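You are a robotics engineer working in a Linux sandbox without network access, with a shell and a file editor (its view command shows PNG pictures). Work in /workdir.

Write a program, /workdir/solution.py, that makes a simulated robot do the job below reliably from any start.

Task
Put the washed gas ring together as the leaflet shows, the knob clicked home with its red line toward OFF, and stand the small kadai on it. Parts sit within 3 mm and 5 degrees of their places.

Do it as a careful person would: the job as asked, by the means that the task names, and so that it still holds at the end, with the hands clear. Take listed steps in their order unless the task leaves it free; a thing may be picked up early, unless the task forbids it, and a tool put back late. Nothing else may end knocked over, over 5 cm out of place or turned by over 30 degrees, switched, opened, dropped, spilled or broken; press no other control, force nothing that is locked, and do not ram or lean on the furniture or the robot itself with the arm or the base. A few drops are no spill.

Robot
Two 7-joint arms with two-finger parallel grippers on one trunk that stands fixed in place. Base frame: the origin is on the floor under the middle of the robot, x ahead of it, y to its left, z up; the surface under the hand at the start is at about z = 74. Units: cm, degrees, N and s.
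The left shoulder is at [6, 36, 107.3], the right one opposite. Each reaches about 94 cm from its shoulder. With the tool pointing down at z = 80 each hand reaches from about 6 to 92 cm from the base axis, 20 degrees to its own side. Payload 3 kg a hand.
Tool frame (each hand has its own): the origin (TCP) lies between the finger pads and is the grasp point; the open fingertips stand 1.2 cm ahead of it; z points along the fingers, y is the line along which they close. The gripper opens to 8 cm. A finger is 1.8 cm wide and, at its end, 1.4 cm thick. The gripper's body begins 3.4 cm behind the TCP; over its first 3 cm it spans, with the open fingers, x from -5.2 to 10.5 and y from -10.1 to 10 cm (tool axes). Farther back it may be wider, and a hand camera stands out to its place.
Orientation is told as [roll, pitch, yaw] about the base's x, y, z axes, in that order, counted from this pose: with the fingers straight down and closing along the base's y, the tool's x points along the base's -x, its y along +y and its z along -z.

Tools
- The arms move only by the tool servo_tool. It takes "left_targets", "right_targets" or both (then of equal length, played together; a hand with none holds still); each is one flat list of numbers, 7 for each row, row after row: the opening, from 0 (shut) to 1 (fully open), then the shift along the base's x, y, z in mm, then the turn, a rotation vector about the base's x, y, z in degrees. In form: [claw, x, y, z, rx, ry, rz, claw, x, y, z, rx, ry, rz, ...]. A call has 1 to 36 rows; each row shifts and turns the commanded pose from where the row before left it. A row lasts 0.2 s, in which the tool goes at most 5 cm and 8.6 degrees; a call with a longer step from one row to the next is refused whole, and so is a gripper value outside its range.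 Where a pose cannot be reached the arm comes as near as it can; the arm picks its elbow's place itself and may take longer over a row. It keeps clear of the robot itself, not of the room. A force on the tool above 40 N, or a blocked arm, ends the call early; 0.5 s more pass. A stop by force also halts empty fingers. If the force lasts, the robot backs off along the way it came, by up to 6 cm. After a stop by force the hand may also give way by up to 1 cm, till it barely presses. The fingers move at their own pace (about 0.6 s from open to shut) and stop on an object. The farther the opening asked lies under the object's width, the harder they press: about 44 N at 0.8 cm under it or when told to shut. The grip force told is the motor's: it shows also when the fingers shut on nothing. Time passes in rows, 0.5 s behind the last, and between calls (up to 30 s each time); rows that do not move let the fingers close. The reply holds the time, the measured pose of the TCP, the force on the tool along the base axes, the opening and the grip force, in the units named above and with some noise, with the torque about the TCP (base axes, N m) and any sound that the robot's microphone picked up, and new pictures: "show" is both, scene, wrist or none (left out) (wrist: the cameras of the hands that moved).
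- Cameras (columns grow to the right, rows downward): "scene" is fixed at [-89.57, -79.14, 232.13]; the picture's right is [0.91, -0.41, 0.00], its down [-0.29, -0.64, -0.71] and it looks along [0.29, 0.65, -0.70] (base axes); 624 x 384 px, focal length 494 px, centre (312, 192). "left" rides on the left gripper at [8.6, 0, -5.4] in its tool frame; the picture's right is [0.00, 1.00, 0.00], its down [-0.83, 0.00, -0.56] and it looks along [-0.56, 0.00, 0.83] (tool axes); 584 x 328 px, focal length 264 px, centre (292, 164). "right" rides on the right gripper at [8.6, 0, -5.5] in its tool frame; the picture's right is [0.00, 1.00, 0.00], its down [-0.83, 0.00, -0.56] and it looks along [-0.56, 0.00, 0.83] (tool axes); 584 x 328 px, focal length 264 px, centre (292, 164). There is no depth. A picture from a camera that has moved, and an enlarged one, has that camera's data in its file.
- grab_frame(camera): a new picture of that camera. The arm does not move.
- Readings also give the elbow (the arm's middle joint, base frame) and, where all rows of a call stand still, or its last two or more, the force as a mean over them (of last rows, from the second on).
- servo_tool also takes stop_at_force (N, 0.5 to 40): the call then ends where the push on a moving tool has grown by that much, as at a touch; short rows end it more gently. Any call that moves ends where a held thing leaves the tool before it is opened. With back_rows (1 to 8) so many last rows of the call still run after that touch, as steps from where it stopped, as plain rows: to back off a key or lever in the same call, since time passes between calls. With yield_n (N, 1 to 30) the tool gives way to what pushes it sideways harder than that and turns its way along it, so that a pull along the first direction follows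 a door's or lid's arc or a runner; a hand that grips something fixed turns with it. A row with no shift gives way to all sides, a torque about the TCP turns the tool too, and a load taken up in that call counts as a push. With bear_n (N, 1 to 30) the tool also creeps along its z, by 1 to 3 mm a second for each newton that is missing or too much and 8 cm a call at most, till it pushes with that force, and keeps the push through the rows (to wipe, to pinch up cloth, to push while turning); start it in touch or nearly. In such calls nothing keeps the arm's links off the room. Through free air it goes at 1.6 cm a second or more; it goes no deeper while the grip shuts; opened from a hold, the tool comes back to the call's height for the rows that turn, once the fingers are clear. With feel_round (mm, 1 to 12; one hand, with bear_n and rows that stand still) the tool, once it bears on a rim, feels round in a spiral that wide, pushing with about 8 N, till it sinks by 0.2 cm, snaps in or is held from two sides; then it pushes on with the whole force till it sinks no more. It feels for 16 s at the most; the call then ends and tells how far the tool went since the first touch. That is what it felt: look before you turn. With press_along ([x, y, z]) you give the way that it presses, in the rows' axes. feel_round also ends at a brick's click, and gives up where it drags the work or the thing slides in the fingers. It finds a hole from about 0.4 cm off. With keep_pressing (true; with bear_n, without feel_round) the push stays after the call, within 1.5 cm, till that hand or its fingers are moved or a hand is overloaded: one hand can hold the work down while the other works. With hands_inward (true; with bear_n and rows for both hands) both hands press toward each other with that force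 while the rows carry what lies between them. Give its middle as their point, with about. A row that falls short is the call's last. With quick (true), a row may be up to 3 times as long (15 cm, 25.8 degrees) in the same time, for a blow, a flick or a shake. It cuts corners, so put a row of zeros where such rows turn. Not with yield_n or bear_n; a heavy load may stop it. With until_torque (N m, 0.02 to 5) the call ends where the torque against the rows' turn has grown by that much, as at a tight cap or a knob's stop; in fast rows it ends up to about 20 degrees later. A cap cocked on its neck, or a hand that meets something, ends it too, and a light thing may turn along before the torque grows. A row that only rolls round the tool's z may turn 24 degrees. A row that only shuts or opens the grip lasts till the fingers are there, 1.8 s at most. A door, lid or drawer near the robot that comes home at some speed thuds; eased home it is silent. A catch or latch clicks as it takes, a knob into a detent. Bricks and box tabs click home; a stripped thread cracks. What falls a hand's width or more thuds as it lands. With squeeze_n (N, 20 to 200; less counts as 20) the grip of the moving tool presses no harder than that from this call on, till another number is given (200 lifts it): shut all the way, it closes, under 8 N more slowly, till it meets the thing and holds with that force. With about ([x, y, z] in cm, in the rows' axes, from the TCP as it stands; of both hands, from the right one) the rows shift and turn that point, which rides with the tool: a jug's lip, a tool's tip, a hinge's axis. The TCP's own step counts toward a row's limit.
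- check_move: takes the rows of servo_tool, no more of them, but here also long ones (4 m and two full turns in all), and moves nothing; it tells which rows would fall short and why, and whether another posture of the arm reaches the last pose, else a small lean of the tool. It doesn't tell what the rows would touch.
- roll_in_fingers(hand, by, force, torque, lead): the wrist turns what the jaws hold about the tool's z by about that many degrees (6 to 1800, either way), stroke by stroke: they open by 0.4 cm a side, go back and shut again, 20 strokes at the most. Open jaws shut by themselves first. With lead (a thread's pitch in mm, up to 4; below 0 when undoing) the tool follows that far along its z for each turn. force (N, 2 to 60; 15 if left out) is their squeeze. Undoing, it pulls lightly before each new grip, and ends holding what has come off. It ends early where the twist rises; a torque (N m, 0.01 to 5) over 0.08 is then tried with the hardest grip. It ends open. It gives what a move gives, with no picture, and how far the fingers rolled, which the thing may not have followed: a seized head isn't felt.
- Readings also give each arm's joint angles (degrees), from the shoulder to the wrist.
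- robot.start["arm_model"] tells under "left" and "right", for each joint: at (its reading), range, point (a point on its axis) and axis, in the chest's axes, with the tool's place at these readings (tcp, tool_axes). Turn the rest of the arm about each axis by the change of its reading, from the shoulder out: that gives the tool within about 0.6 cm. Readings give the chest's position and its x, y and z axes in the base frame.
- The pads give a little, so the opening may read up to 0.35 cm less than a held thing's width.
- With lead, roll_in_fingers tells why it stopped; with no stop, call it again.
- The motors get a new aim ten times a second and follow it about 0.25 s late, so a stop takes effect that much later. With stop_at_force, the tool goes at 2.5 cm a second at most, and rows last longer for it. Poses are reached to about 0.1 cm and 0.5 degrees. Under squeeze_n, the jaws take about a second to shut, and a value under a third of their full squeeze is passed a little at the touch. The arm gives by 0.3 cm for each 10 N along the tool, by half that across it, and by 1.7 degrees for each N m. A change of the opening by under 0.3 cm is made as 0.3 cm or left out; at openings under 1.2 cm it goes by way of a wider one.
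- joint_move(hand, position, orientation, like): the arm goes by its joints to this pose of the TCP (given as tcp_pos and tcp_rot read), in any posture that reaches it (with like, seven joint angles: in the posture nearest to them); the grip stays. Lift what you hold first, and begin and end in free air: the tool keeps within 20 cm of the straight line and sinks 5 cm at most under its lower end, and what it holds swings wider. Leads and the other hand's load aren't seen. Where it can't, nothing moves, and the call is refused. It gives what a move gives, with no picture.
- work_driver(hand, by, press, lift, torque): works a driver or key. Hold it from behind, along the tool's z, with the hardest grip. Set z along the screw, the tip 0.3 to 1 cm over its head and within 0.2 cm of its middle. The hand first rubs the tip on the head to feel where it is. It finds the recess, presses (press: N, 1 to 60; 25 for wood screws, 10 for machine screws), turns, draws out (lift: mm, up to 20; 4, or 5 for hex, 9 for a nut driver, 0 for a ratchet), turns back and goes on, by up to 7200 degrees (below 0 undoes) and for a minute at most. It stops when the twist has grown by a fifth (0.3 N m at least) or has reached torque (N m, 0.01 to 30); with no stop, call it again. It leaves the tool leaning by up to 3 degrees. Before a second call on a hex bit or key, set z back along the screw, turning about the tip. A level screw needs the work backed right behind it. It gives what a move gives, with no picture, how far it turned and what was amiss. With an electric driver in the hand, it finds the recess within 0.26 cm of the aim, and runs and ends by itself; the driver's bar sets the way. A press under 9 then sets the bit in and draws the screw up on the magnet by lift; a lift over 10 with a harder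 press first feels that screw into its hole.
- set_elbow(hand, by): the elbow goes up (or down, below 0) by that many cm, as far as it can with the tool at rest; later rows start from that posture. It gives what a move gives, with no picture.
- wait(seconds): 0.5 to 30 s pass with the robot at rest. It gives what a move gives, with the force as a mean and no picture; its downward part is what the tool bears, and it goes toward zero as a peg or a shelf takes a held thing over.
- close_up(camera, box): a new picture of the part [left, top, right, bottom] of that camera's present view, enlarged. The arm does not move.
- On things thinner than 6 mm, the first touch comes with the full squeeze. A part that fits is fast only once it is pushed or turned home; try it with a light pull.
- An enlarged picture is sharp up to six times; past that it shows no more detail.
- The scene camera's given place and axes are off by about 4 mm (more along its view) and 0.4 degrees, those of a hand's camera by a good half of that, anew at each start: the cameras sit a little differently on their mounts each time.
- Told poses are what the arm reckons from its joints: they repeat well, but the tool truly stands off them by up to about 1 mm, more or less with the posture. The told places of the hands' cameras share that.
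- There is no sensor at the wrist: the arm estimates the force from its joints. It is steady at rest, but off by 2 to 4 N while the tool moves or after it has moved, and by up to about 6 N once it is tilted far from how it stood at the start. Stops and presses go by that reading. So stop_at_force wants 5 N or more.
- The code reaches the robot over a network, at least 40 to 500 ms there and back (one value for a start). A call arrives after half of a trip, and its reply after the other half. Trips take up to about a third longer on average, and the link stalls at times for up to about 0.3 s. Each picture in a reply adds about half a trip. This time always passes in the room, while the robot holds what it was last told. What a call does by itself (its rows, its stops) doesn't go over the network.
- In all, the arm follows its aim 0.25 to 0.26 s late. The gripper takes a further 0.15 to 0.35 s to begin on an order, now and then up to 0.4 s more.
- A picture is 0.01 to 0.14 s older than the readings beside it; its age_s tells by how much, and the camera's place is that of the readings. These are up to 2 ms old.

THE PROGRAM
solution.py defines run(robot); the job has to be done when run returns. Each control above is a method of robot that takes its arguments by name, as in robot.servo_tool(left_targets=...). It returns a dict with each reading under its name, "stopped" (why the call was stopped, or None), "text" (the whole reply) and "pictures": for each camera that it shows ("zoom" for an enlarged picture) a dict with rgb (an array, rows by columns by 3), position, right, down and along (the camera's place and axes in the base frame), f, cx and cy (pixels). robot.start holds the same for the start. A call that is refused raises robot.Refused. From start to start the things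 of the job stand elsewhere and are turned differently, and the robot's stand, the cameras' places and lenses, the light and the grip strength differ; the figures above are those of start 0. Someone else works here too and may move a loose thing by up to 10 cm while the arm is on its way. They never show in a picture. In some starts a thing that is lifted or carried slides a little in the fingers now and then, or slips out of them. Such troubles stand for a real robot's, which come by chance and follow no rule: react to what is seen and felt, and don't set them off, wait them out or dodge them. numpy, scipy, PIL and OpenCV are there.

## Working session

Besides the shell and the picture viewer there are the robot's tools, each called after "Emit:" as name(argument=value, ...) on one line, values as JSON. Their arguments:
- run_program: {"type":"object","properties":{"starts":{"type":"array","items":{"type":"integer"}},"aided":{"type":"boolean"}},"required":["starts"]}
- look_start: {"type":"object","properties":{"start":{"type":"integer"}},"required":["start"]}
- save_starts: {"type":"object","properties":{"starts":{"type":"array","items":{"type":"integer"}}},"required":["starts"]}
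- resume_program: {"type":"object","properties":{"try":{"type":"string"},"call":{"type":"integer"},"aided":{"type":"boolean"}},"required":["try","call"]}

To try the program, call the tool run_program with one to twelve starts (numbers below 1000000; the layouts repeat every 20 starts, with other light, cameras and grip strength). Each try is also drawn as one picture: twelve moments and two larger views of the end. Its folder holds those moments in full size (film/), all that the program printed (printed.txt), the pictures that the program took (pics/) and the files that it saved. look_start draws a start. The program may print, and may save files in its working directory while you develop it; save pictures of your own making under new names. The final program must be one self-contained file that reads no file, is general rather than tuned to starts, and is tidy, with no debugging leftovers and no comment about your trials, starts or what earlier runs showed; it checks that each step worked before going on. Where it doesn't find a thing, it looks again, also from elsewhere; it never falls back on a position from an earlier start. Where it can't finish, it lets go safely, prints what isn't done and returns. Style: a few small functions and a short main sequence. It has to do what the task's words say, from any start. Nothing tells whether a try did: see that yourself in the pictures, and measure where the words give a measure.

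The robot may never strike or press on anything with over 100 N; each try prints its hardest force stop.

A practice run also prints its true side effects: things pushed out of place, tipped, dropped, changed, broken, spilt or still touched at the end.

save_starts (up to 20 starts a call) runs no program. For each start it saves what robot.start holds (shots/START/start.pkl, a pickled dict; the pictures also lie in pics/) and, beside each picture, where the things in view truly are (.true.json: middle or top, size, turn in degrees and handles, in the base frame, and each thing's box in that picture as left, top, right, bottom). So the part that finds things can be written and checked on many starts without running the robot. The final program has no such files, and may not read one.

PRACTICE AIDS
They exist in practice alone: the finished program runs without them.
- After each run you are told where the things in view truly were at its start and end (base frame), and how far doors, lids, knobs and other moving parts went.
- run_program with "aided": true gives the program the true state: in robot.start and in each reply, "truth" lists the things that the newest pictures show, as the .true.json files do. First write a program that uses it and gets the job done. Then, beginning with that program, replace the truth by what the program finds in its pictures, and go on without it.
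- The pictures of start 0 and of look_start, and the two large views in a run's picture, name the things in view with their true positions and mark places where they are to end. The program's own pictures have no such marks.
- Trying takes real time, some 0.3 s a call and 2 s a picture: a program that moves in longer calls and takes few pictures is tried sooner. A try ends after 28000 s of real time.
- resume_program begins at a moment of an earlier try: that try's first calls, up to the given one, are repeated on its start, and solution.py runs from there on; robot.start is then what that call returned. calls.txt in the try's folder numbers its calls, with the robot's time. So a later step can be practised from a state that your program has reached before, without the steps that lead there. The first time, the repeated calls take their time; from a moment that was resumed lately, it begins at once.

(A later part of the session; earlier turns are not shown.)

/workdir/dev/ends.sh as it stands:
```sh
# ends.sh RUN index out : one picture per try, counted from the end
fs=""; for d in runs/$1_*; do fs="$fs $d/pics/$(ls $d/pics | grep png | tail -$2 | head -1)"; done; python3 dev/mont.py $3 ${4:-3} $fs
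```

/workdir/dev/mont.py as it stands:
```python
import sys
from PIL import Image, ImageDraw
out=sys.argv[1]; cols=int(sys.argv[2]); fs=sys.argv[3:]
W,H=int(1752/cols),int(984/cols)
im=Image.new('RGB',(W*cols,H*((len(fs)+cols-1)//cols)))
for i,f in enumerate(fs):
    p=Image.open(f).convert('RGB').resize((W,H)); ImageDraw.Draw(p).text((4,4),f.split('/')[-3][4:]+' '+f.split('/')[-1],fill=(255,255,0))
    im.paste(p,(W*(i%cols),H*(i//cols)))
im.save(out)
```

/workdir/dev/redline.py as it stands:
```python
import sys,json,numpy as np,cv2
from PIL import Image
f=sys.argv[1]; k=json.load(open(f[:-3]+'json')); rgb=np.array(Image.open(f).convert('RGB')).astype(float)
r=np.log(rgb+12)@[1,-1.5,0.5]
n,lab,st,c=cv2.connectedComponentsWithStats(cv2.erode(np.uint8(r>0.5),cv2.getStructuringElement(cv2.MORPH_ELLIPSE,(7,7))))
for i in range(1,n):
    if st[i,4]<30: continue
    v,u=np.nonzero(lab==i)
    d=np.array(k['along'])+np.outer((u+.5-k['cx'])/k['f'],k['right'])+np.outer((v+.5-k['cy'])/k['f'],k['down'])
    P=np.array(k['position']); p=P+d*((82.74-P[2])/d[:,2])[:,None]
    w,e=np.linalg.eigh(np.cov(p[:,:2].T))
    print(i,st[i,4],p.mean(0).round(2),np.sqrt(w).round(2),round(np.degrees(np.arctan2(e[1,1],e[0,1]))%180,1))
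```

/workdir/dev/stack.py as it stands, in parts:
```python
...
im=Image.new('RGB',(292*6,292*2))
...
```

Emit:
run_program(starts=[1360,1361,1362,1363,1364,1365,1366,1367,1369,1382,1389,1402])

```text
start 1360: the program ran to its end; ended at 403 s after 227 calls; force stops 0; side effects: none; picture: runs/064_start1360/film.png
truly, at the start (base frame, cm): single gas ring middle [50.4, 29.3, 78.2], turned -90.0 degrees; grey burner base middle [41.3, 7.5, 75.5], turned -90.0 degrees; brass flame ring middle [34.3, 1.5, 75.0], turned -90.0 degrees; black burner top middle [41.4, -4.5, 75.1], turned -90.0 degrees; four prong pot rest middle [54.1, 57.2, 77.4], turned -90.0 degrees; small aluminium kadai middle [54.9, -1.2, 77.5], turned -90.0 degrees; teal drying tray middle [46.9, -1.3, 74.6], turned -90.0 degrees; gas ring leaflet middle [77.7, 32.4, 87.3], turned -94.0 degrees; yellow napkin middle [66.1, -30.9, 74.6], its own corners [[58.7, -30.8, 74.1], [48.4, -40.4, 74.2], [67.1, -24.7, 74.2], [85.5, -24.3, 74.9]], 54% lying open; blue drying tray middle [46.5, 60.8, 74.6], turned -90.0 degrees
truly, at the end (base frame, cm): single gas ring middle [50.4, 29.3, 78.2], turned -90.0 degrees; round drip tray middle [53.2, 29.2, 80.6], turned -88.0 degrees; four prong pot rest middle [53.1, 29.3, 83.0], turned -91.0 degrees; small aluminium kadai middle [53.2, 29.3, 89.1], turned -91.0 degrees; black gas ring knob middle [40.5, 21.8, 81.5], turned -90.0 degrees; blue drying tray middle [46.5, 60.8, 74.6], turned -90.0 degrees

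start 1361: the program ran to its end; ended at 291 s after 229 calls; force stops 0; side effects: none; picture: runs/064_start1361/film.png
truly, at the start (base frame, cm): single gas ring middle [52.9, 17.3, 78.2], turned 92.0 degrees; round drip tray middle [35.8, 53.9, 75.0], turned -91.0 degrees; grey burner base middle [40.6, -2.6, 75.5], turned 111.0 degrees; brass flame ring middle [34.9, -10.8, 75.0], turned -88.0 degrees; black burner top middle [42.1, -16.6, 75.1], turned -88.0 degrees; four prong pot rest middle [52.5, 44.9, 77.4], turned -91.0 degrees; small aluminium kadai middle [55.9, -9.6, 77.5], turned -90.0 degrees; black gas ring knob middle [37.2, -25.2, 75.6], turned -12.0 degrees; teal drying tray middle [47.5, -13.2, 74.6], turned -88.0 degrees; gas ring leaflet middle [78.0, 18.0, 87.3], turned -90.0 degrees; yellow napkin middle [66.1, -41.0, 74.6], its own corners [[58.6, -40.8, 74.1], [48.4, -50.4, 74.2], [67.1, -34.8, 74.2], [85.5, -34.3, 74.9]], 54% lying open
truly, at the end (base frame, cm): single gas ring middle [52.9, 17.3, 78.2], turned 92.0 degrees; round drip tray middle [50.0, 17.2, 80.6], turned -88.0 degrees; four prong pot rest middle [50.0, 17.2, 83.0], turned -88.0 degrees; small aluminium kadai middle [50.0, 17.1, 89.1], turned -87.0 degrees; blue drying tray middle [45.0, 48.6, 74.6], turned -91.0 degrees

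start 1362: the program ran to its end; ended at 434 s after 271 calls; force stops 0; side effects: none; picture: runs/064_start1362/film.png
truly, at the start (base frame, cm): single gas ring middle [66.6, 18.1, 78.2], turned -80.0 degrees; round drip tray middle [54.3, 56.8, 75.0], turned -90.0 degrees; grey burner base middle [56.5, -3.2, 75.5], turned -90.0 degrees; brass flame ring middle [48.6, -10.6, 75.0], turned 6.0 degrees; black burner top middle [56.5, -15.2, 75.1], turned -90.0 degrees; four prong pot rest middle [71.1, 47.9, 77.4], turned -90.0 degrees; small aluminium kadai middle [70.0, -12.0, 77.5], turned -90.0 degrees; black gas ring knob middle [62.4, -28.8, 75.2], turned -171.0 degrees; teal drying tray middle [62.0, -12.0, 74.6], turned -90.0 degrees; gas ring leaflet middle [93.0, 18.0, 87.3], turned -90.0 degrees; blue drying tray middle [63.5, 51.6, 74.6], turned -90.0 degrees; yellow napkin middle [81.1, -40.9, 74.6], its own corners [[73.7, -40.8, 74.1], [63.4, -50.4, 74.2], [82.1, -34.7, 74.2], [100.5, -34.3, 74.9]], 54% lying open
truly, at the end (base frame, cm): single gas ring middle [66.6, 18.1, 78.2], turned -80.0 degrees; round drip tray middle [69.5, 18.6, 80.6], turned -78.0 degrees; four prong pot rest middle [69.4, 18.6, 83.0], turned -80.0 degrees; small aluminium kadai middle [69.5, 18.6, 89.1], turned -79.0 degrees; black gas ring knob middle [58.3, 8.9, 81.5], turned -80.0 degrees
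the drip tray has been moved

start 1363: the program ran to its end; ended at 351 s after 235 calls; force stops 0; side effects: none; picture: runs/064_start1363/film.png
truly, at the start (base frame, cm): single gas ring middle [53.4, 12.6, 78.2], turned -100.0 degrees; round drip tray middle [41.9, 51.2, 75.0], turned -88.0 degrees; grey burner base middle [44.9, -7.7, 75.5], turned -17.0 degrees; brass flame ring middle [38.8, -16.2, 75.0], turned 180.0 degrees; black burner top middle [46.1, -21.6, 75.1], turned -94.0 degrees; four prong pot rest middle [60.2, 51.1, 77.4], turned -95.0 degrees; small aluminium kadai middle [59.8, -19.5, 77.5], turned -94.0 degrees; black gas ring knob middle [46.8, -28.3, 75.6], turned -90.0 degrees; gas ring leaflet middle [82.7, 13.0, 87.3], turned -90.0 degrees; teal drying tray middle [51.8, -18.9, 74.6], turned -94.0 degrees
truly, at the end (base frame, cm): single gas ring middle [53.4, 12.6, 78.2], turned -100.0 degrees; round drip tray middle [56.2, 12.0, 80.6], turned -100.0 degrees; grey burner base middle [56.1, 12.1, 82.3], turned 4.0 degrees; brass flame ring middle [56.1, 12.2, 83.5], turned 172.0 degrees; black burner top middle [56.2, 12.2, 84.2], turned -106.0 degrees; four prong pot rest middle [56.2, 12.1, 83.0], turned -100.0 degrees; small aluminium kadai middle [56.2, 12.0, 89.1], turned -99.0 degrees; black gas ring knob middle [42.4, 6.8, 81.5], turned -100.0 degrees; blue drying tray middle [51.3, 46.2, 74.6], turned -88.0 degrees

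start 1364: the program ran to its end; ended at 390 s after 269 calls; force stops 0; side effects: none; picture: runs/064_start1364/film.png
truly, at the start (base frame, cm): single gas ring middle [46.1, 12.5, 78.2], turned -82.0 degrees; round drip tray middle [38.7, 48.8, 75.0], turned -92.0 degrees; grey burner base middle [42.1, -12.9, 75.5], turned 88.0 degrees; brass flame ring middle [34.4, -8.6, 75.0], turned -83.0 degrees; black burner top middle [41.5, -20.2, 75.1], turned -90.0 degrees; four prong pot rest middle [55.1, 39.3, 77.4], turned -92.0 degrees; small aluminium kadai middle [55.0, -17.0, 77.5], turned -90.0 degrees; black gas ring knob middle [33.1, -34.5, 75.2], turned 98.0 degrees; yellow napkin middle [66.1, -45.9, 74.6], its own corners [[58.7, -45.8, 74.1], [48.4, -55.4, 74.2], [67.1, -39.7, 74.2], [85.5, -39.3, 74.9]], 54% lying open; gas ring leaflet middle [78.3, 11.8, 87.3], turned -89.0 degrees; teal drying tray middle [47.0, -17.0, 74.6], turned -90.0 degrees; blue drying tray middle [47.6, 43.2, 74.6], turned -92.0 degrees
truly, at the end (base frame, cm): single gas ring middle [46.1, 12.5, 78.2], turned -82.0 degrees; round drip tray middle [48.8, 13.0, 80.6], turned -81.0 degrees; grey burner base middle [48.9, 13.0, 82.3], turned 93.0 degrees; brass flame ring middle [48.9, 13.0, 83.5], turned -76.0 degrees; black burner top middle [49.0, 13.1, 84.2], turned -82.0 degrees; four prong pot rest middle [48.8, 13.0, 83.0], turned -82.0 degrees; small aluminium kadai middle [48.9, 13.0, 89.1], turned -83.0 degrees; black gas ring knob middle [37.4, 3.8, 81.5], turned -80.0 degrees; blue drying tray middle [47.6, 43.2, 74.6], turned -92.0 degrees
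the drip tray has been moved

start 1365: the program ran to its end; ended at 493 s after 297 calls; force stops 0; side effects: none; picture: runs/064_start1365/film.png
truly, at the start (base frame, cm): single gas ring middle [42.9, 28.3, 78.2], turned -88.0 degrees; round drip tray middle [38.8, 68.0, 75.0], turned -91.0 degrees; grey burner base middle [41.9, 4.0, 75.5], turned 89.0 degrees; brass flame ring middle [33.8, 7.3, 75.0], turned 9.0 degrees; black burner top middle [40.8, -4.5, 75.1], turned -91.0 degrees; four prong pot rest middle [55.6, 59.0, 77.4], turned -91.0 degrees; small aluminium kadai middle [54.4, -1.6, 77.5], turned -91.0 degrees; black gas ring knob middle [39.8, -13.0, 75.6], turned -154.0 degrees; teal drying tray middle [46.4, -1.4, 74.6], turned -91.0 degrees; yellow napkin middle [66.1, -31.0, 74.6], its own corners [[58.6, -30.8, 74.1], [48.4, -40.4, 74.2], [67.1, -24.8, 74.2], [85.5, -24.3, 74.9]], 54% lying open; gas ring leaflet middle [78.0, 28.0, 87.3], turned -90.0 degrees
truly, at the end (base frame, cm): single gas ring middle [42.9, 28.3, 78.2], turned -88.0 degrees; round drip tray middle [45.5, 28.3, 80.6], turned -93.0 degrees; four prong pot rest middle [45.6, 28.4, 83.0], turned -89.0 degrees; small aluminium kadai middle [45.7, 28.4, 89.1], turned -88.0 degrees; black gas ring knob middle [33.3, 20.5, 81.5], turned -87.0 degrees; blue drying tray middle [48.0, 62.7, 74.6], turned -91.0 degrees
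the part has slipped out of the fingers
the part has slipped out of the fingers

start 1366: the program ran to its end; ended at 414 s after 269 calls; force stops 0; side effects: none; picture: runs/064_start1366/film.png
truly, at the start (base frame, cm): single gas ring middle [44.9, 12.6, 78.2], turned -96.0 degrees; round drip tray middle [38.1, 48.4, 75.0], turned -93.0 degrees; grey burner base middle [41.5, -8.2, 75.5], turned -90.0 degrees; brass flame ring middle [34.5, -14.2, 75.0], turned -90.0 degrees; black burner top middle [41.5, -20.2, 75.1], turned -90.0 degrees; four prong pot rest middle [54.4, 38.8, 77.4], turned -93.0 degrees; small aluminium kadai middle [55.0, -17.0, 77.5], turned -90.0 degrees; black gas ring knob middle [37.3, -33.1, 75.2], turned -66.0 degrees; teal drying tray middle [47.0, -17.0, 74.6], turned -90.0 degrees; yellow napkin middle [66.1, -46.0, 74.6], its own corners [[58.6, -45.8, 74.1], [48.4, -55.4, 74.2], [67.1, -39.8, 74.2], [85.5, -39.3, 74.9]], 54% lying open; gas ring leaflet middle [78.0, 14.4, 87.3], turned -91.0 degrees; blue drying tray middle [47.0, 42.7, 74.6], turned -93.0 degrees
truly, at the end (base frame, cm): single gas ring middle [44.9, 12.6, 78.2], turned -96.0 degrees; round drip tray middle [47.7, 12.3, 80.6], turned -95.0 degrees; grey burner base middle [47.7, 12.3, 82.3], turned -95.0 degrees; brass flame ring middle [47.7, 12.4, 83.5], turned -84.0 degrees; black burner top middle [47.7, 12.4, 84.2], turned -95.0 degrees; four prong pot rest middle [47.6, 12.4, 83.0], turned -97.0 degrees; small aluminium kadai middle [47.6, 12.3, 89.1], turned -97.0 degrees; black gas ring knob middle [34.3, 6.2, 81.5], turned -97.0 degrees; blue drying tray middle [47.0, 42.7, 74.6], turned -93.0 degrees
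the part has slipped out of the fingers

start 1367: the program ran to its end; ended at 403 s after 290 calls; force stops 0; side effects: none; picture: runs/064_start1367/film.png
truly, at the start (base frame, cm): single gas ring middle [66.5, 8.0, 78.2], turned -101.0 degrees; round drip tray middle [54.3, 47.4, 75.0], turned -90.0 degrees; grey burner base middle [56.5, -13.2, 75.5], turned -90.0 degrees; brass flame ring middle [49.5, -19.2, 75.0], turned -90.0 degrees; black burner top middle [56.5, -25.2, 75.1], turned -90.0 degrees; four prong pot rest middle [71.0, 38.6, 77.4], turned -90.0 degrees; small aluminium kadai middle [70.0, -22.0, 77.5], turned -90.0 degrees; black gas ring knob middle [60.4, -38.8, 75.2], turned 173.0 degrees; gas ring leaflet middle [93.0, 8.0, 87.3], turned -90.0 degrees; teal drying tray middle [62.0, -22.0, 74.6], turned -90.0 degrees; blue drying tray middle [63.4, 42.2, 74.6], turned -90.0 degrees
truly, at the end (base frame, cm): single gas ring middle [66.5, 8.0, 78.2], turned -101.0 degrees; round drip tray middle [69.1, 7.5, 80.6], turned -102.0 degrees; grey burner base middle [69.2, 7.5, 82.3], turned -108.0 degrees; brass flame ring middle [69.2, 7.6, 83.5], turned -100.0 degrees; black burner top middle [69.3, 7.6, 84.2], turned -105.0 degrees; four prong pot rest middle [69.2, 7.5, 83.0], turned -101.0 degrees; small aluminium kadai middle [69.3, 7.5, 89.1], turned -103.0 degrees; black gas ring knob middle [55.4, 2.6, 81.5], turned -101.0 degrees
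the drip tray has been moved

start 1369: the program ran to its end; ended at 302 s after 225 calls; force stops 0; side effects: none; picture: runs/064_start1369/film.png
truly, at the start (base frame, cm): single gas ring middle [57.3, 18.4, 78.2], turned -176.0 degrees; round drip tray middle [42.9, 58.6, 75.0], turned -97.0 degrees; grey burner base middle [46.5, -3.2, 75.5], turned -90.0 degrees; brass flame ring middle [38.5, -7.9, 75.0], turned -170.0 degrees; black burner top middle [46.5, -15.2, 75.1], turned -90.0 degrees; four prong pot rest middle [58.5, 47.9, 77.4], turned -97.0 degrees; small aluminium kadai middle [60.0, -12.0, 77.5], turned -90.0 degrees; black gas ring knob middle [37.0, -20.6, 75.6], turned -50.0 degrees; teal drying tray middle [52.0, -12.0, 74.6], turned -90.0 degrees; yellow napkin middle [71.1, -40.9, 74.6], its own corners [[63.7, -40.8, 74.1], [53.4, -50.4, 74.2], [72.1, -34.7, 74.2], [90.5, -34.3, 74.9]], 54% lying open; gas ring leaflet middle [81.2, 9.3, 87.3], turned -90.0 degrees; blue drying tray middle [51.4, 52.4, 74.6], turned -97.0 degrees
truly, at the end (base frame, cm): single gas ring middle [57.3, 18.4, 78.2], turned -176.0 degrees; round drip tray middle [57.4, 15.7, 80.6], turned -92.0 degrees; four prong pot rest middle [57.5, 15.7, 83.0], turned -86.0 degrees; small aluminium kadai middle [57.5, 15.6, 89.1], turned 4.0 degrees; blue drying tray middle [51.4, 52.4, 74.6], turned -97.0 degrees

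start 1382: the program ran to its end; ended at 428 s after 269 calls; force stops 0; side effects: none; picture: runs/064_start1382/film.png
truly, at the start (base frame, cm): single gas ring middle [66.6, 18.1, 78.2], turned -80.0 degrees; round drip tray middle [54.3, 56.8, 75.0], turned -90.0 degrees; grey burner base middle [56.5, -3.2, 75.5], turned -90.0 degrees; brass flame ring middle [48.6, -10.6, 75.0], turned 6.0 degrees; black burner top middle [56.5, -15.2, 75.1], turned -90.0 degrees; four prong pot rest middle [71.1, 47.9, 77.4], turned -90.0 degrees; small aluminium kadai middle [70.0, -12.0, 77.5], turned -90.0 degrees; black gas ring knob middle [62.4, -28.8, 75.2], turned -171.0 degrees; teal drying tray middle [62.0, -12.0, 74.6], turned -90.0 degrees; blue drying tray middle [63.5, 51.6, 74.6], turned -90.0 degrees; gas ring leaflet middle [93.0, 18.0, 87.3], turned -90.0 degrees; yellow napkin middle [81.1, -40.9, 74.6], its own corners [[73.7, -40.8, 74.1], [63.4, -50.4, 74.2], [82.1, -34.7, 74.2], [100.5, -34.3, 74.9]], 54% lying open
truly, at the end (base frame, cm): single gas ring middle [66.6, 18.1, 78.2], turned -80.0 degrees; round drip tray middle [69.4, 18.5, 80.6], turned -79.0 degrees; four prong pot rest middle [69.5, 18.7, 83.0], turned -79.0 degrees; small aluminium kadai middle [69.5, 18.7, 89.1], turned -80.0 degrees; black gas ring knob middle [58.3, 8.9, 81.5], turned -78.0 degrees
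the part has slipped out of the fingers

start 1389: the program ran to its end; ended at 281 s after 226 calls; force stops 0; side effects: none; picture: runs/064_start1389/film.png
truly, at the start (base frame, cm): single gas ring middle [57.3, 18.4, 78.2], turned -176.0 degrees; round drip tray middle [42.9, 58.6, 75.0], turned -97.0 degrees; grey burner base middle [46.5, -3.2, 75.5], turned -90.0 degrees; brass flame ring middle [38.5, -7.9, 75.0], turned -170.0 degrees; black burner top middle [46.5, -15.2, 75.1], turned -90.0 degrees; four prong pot rest middle [58.5, 47.9, 77.4], turned -97.0 degrees; small aluminium kadai middle [60.0, -12.0, 77.5], turned -90.0 degrees; black gas ring knob middle [37.0, -20.6, 75.6], turned -50.0 degrees; gas ring leaflet middle [81.2, 9.3, 87.3], turned -90.0 degrees; blue drying tray middle [51.4, 52.4, 74.6], turned -97.0 degrees; teal drying tray middle [52.0, -12.0, 74.6], turned -90.0 degrees; yellow napkin middle [71.1, -40.9, 74.6], its own corners [[63.7, -40.8, 74.1], [53.4, -50.4, 74.2], [72.1, -34.7, 74.2], [90.5, -34.3, 74.9]], 54% lying open
truly, at the end (base frame, cm): single gas ring middle [57.3, 18.4, 78.2], turned -176.0 degrees; round drip tray middle [57.4, 15.6, 80.6], turned -93.0 degrees; four prong pot rest middle [57.4, 15.6, 83.0], turned -87.0 degrees; small aluminium kadai middle [57.5, 15.7, 89.1], turned 6.0 degrees; black gas ring knob middle [49.2, 27.7, 81.5], turned -178.0 degrees; blue drying tray middle [51.4, 52.3, 74.6], turned -97.0 degrees

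start 1402: the program ran to its end; ended at 311 s after 239 calls; force stops 0; side effects: none; picture: runs/064_start1402/film.png
truly, at the start (base frame, cm): single gas ring middle [66.6, 18.1, 78.2], turned -80.0 degrees; round drip tray middle [54.3, 56.8, 75.0], turned -90.0 degrees; grey burner base middle [56.5, -3.2, 75.5], turned -90.0 degrees; brass flame ring middle [48.6, -10.6, 75.0], turned 6.0 degrees; black burner top middle [56.5, -15.2, 75.1], turned -90.0 degrees; four prong pot rest middle [71.1, 47.9, 77.4], turned -90.0 degrees; small aluminium kadai middle [70.0, -12.0, 77.5], turned -90.0 degrees; black gas ring knob middle [62.4, -28.8, 75.2], turned -171.0 degrees; teal drying tray middle [62.0, -12.0, 74.6], turned -90.0 degrees; yellow napkin middle [81.1, -40.9, 74.6], its own corners [[73.7, -40.8, 74.1], [63.4, -50.4, 74.2], [82.1, -34.7, 74.2], [100.5, -34.3, 74.9]], 54% lying open
truly, at the end (base frame, cm): single gas ring middle [66.6, 18.1, 78.2], turned -80.0 degrees; round drip tray middle [69.4, 18.6, 80.6], turned -80.0 degrees; grey burner base middle [69.3, 18.6, 82.3], turned -75.0 degrees; brass flame ring middle [69.4, 18.7, 83.5], turned 20.0 degrees; black burner top middle [69.4, 18.7, 84.2], turned -79.0 degrees; four prong pot rest middle [69.4, 18.7, 83.0], turned -79.0 degrees; small aluminium kadai middle [69.4, 18.7, 89.1], turned -80.0 degrees; black gas ring knob middle [58.3, 8.9, 81.5], turned -79.0 degrees
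```

```bash
cd /workdir; md5sum solution.py; sh dev/ends.sh 063 17 dev/k1.png 4; sh dev/ends.sh 064 17 dev/k2.png 4; python3 dev/stack.py 063; cp dev/m2.png dev/s1.png; python3 dev/stack.py 064; python3 - <<'E'
from PIL import Image
for a,b,o in (('k1','k2','m1'),('s1','m2','m3')):
    A,B=Image.open(f'/workdir/dev/{a}.png'),Image.open(f'/workdir/dev/{b}.png'); im=Image.new('RGB',(A.width,A.height+B.height)); im.paste(A,(0,0)); im.paste(B,(0,A.height)); im.save(f'/workdir/dev/{o}.png')
E
for s in 063_start1351 064_start1361; do f=$(ls runs/$s/pics/*.png | tail -16 | head -1); echo $f; python3 dev/redline.py $f; done
```

```text
3b02a52b4e6c3bae6e95b7af4f8f5b07  solution.py
runs/063_start1351/pics/233_zoom.png
1 1916 [54.29 21.41 82.74] [0.19 0.58] 125.9
runs/064_start1361/pics/226_zoom.png
1 1827 [61.3  21.99 82.74] [0.2 0.2] 86.5
2 1131 [62.49 24.69 82.74] [0.09 0.36] 92.2
```

View /workdir/dev/m1.png

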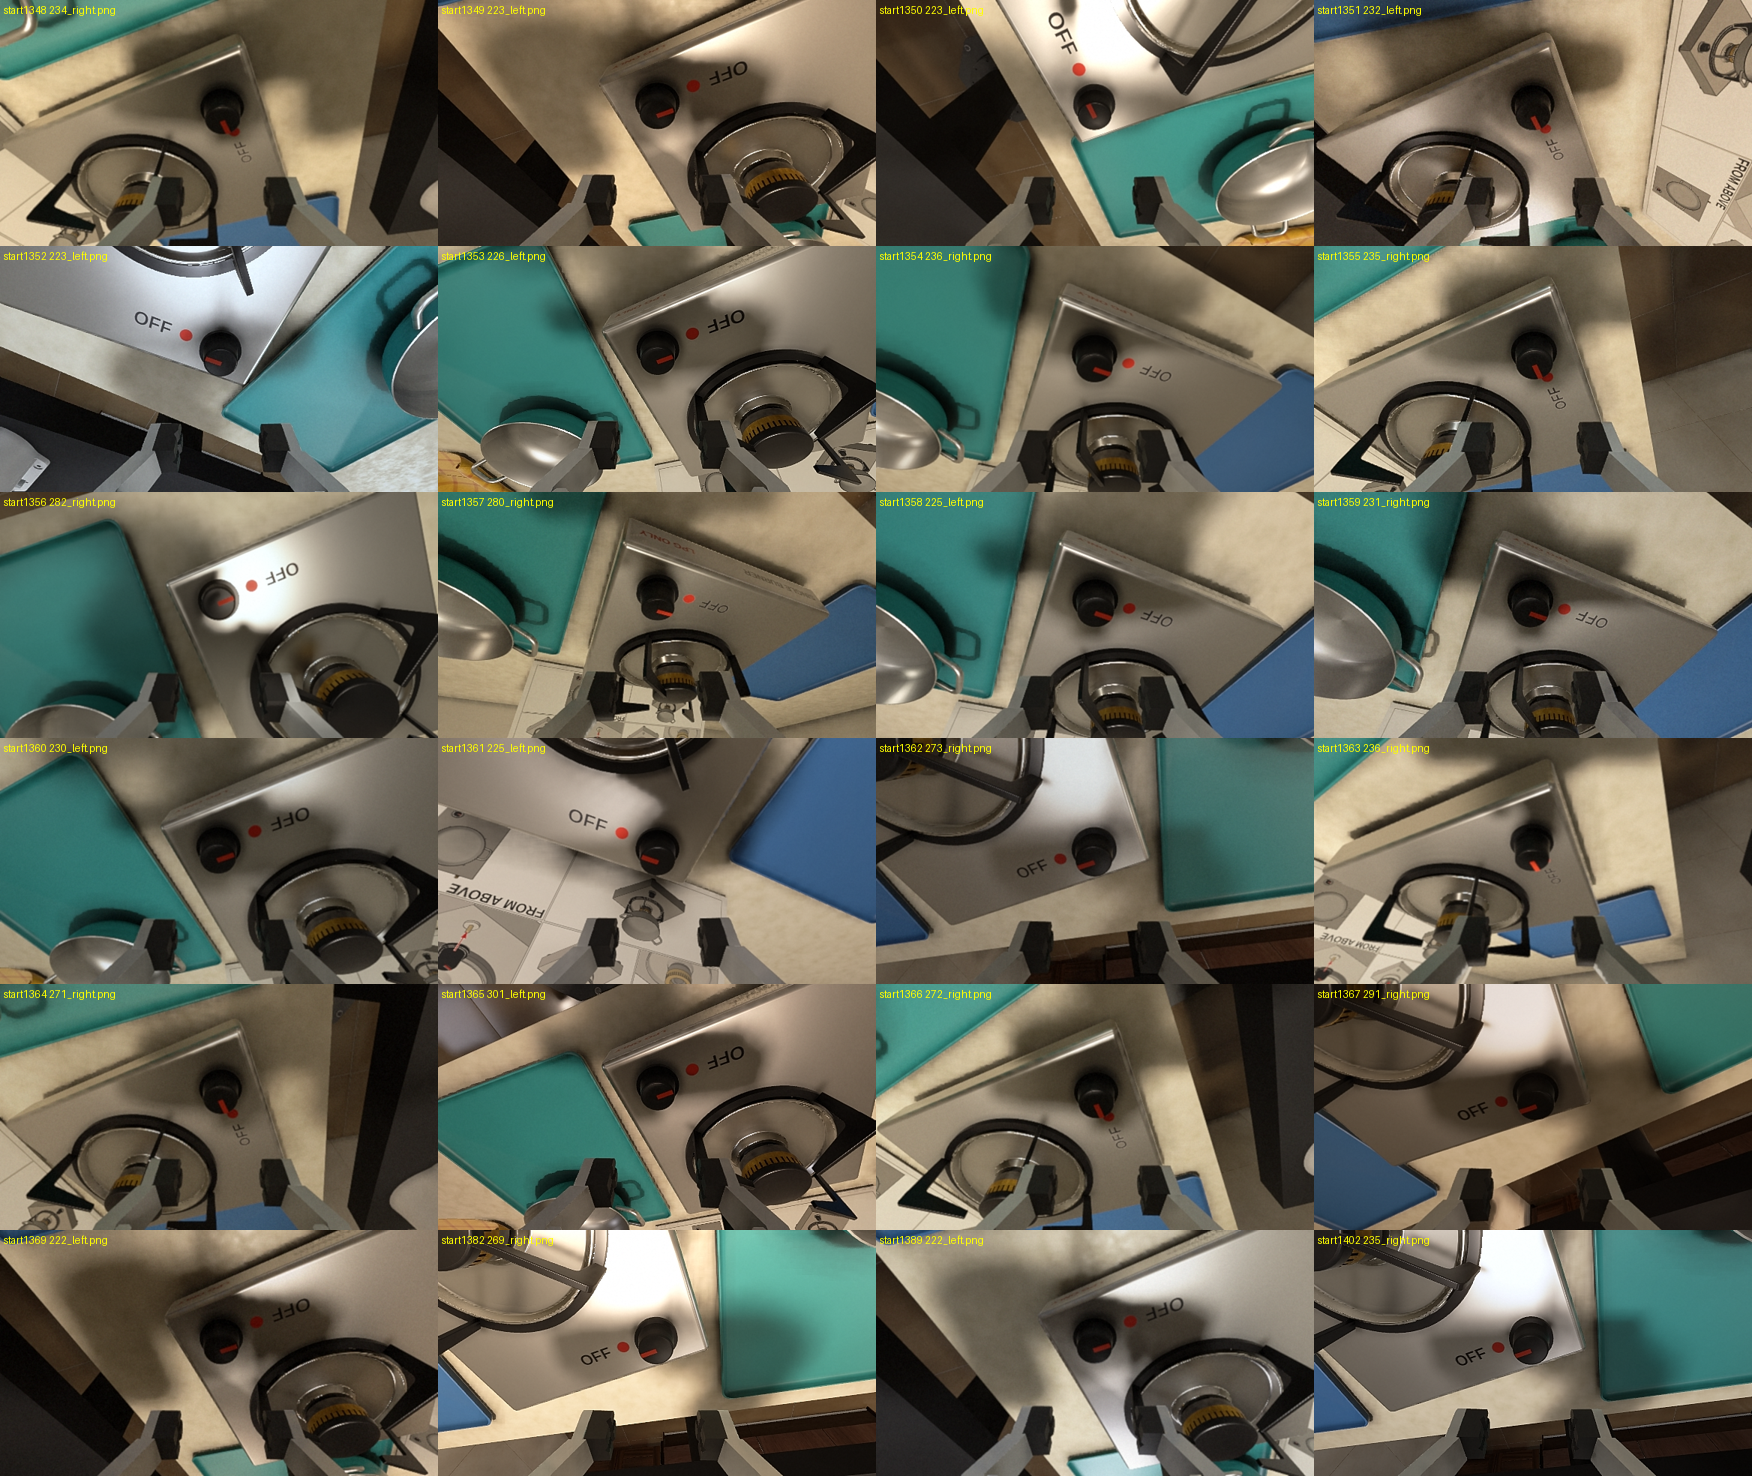

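View /workdir/dev/m3.png

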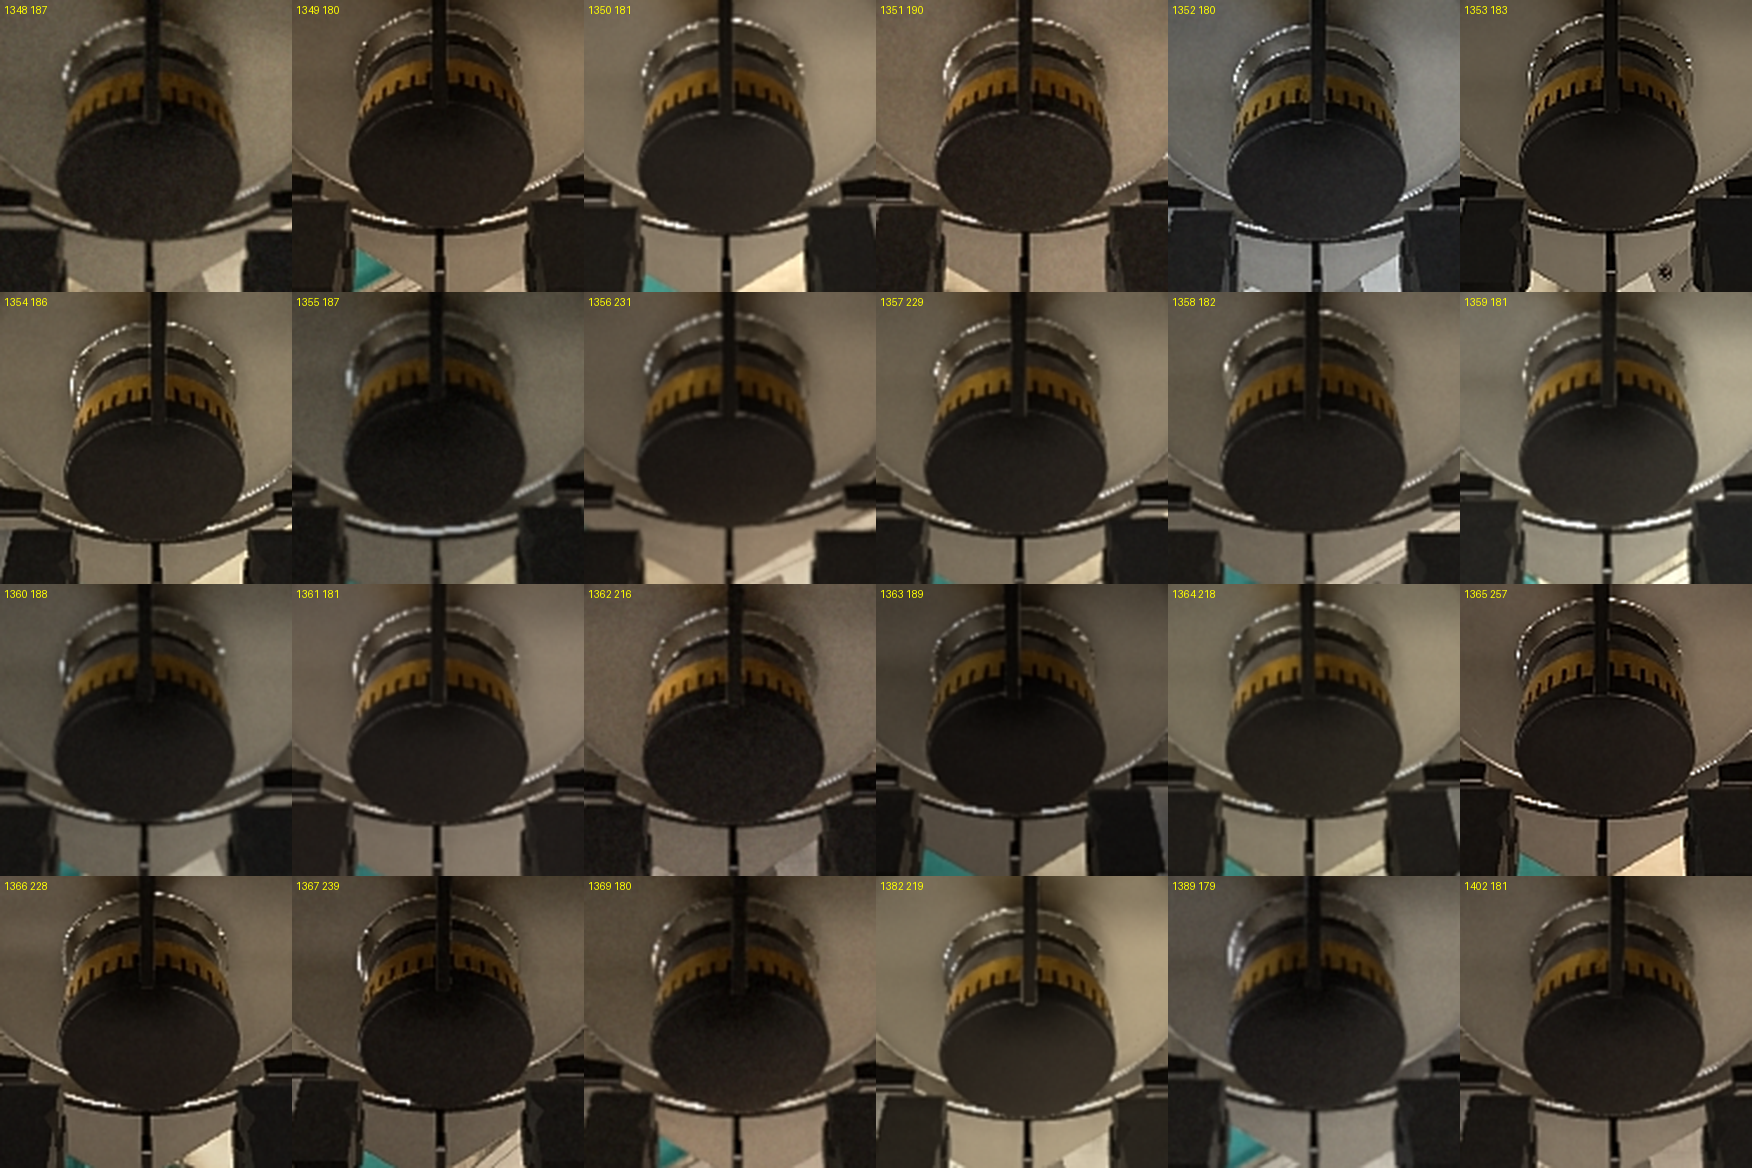

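```bash
cd /workdir; sed 's/(7,7)/(13,13)/' dev/redline.py > dev/redline2.py; python3 dev/redline2.py runs/063_start1351/pics/233_zoom.png; f=$(ls runs/064_start1369/pics/*.png | tail -16 | head -1); echo $f; python3 dev/redline.py $f; python3 dev/mont.py dev/m2.png 3 runs/063_start1351/pics/233_zoom.png runs/064_start1361/pics/226_zoom.png $f; for r in 063_start1356 063_start1357 064_start1367; do echo $r $(ls runs/$r/pics | grep -c png); done
```

```text
1 529 [53.95 21.82 82.74] [0.05 0.32] 100.8
2 630 [54.64 21.01 82.74] [0.12 0.18] 26.6
runs/064_start1369/pics/223_zoom.png
1 1945 [52.44 29.08 82.74] [0.21 0.21] 15.5
2 1100 [49.88 27.56 82.74] [0.09 0.36] 3.1
063_start1356 117
063_start1357 113
064_start1367 123
```

View /workdir/runs/064_start1402/film.png

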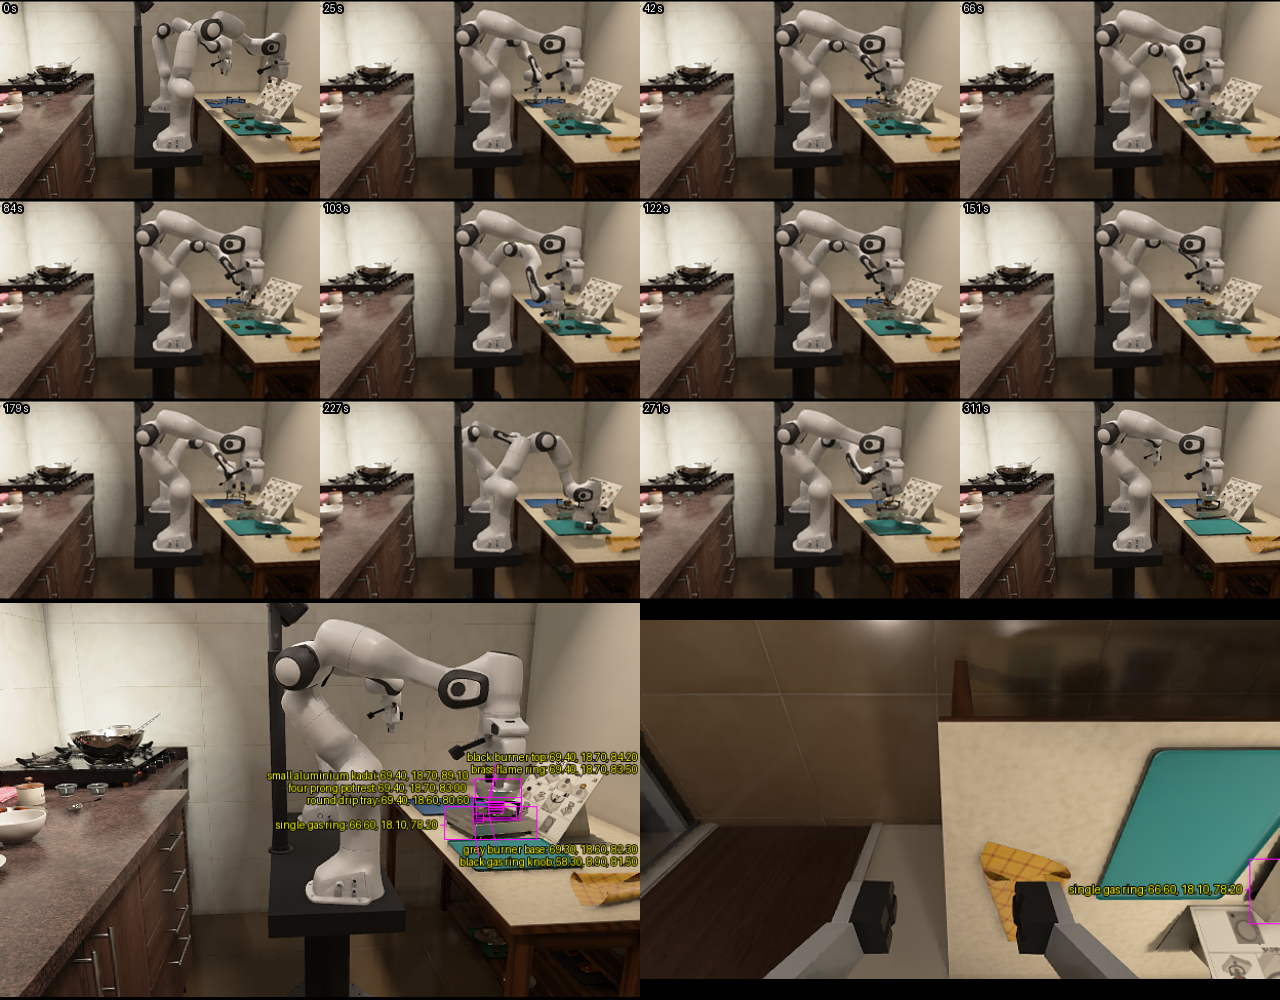

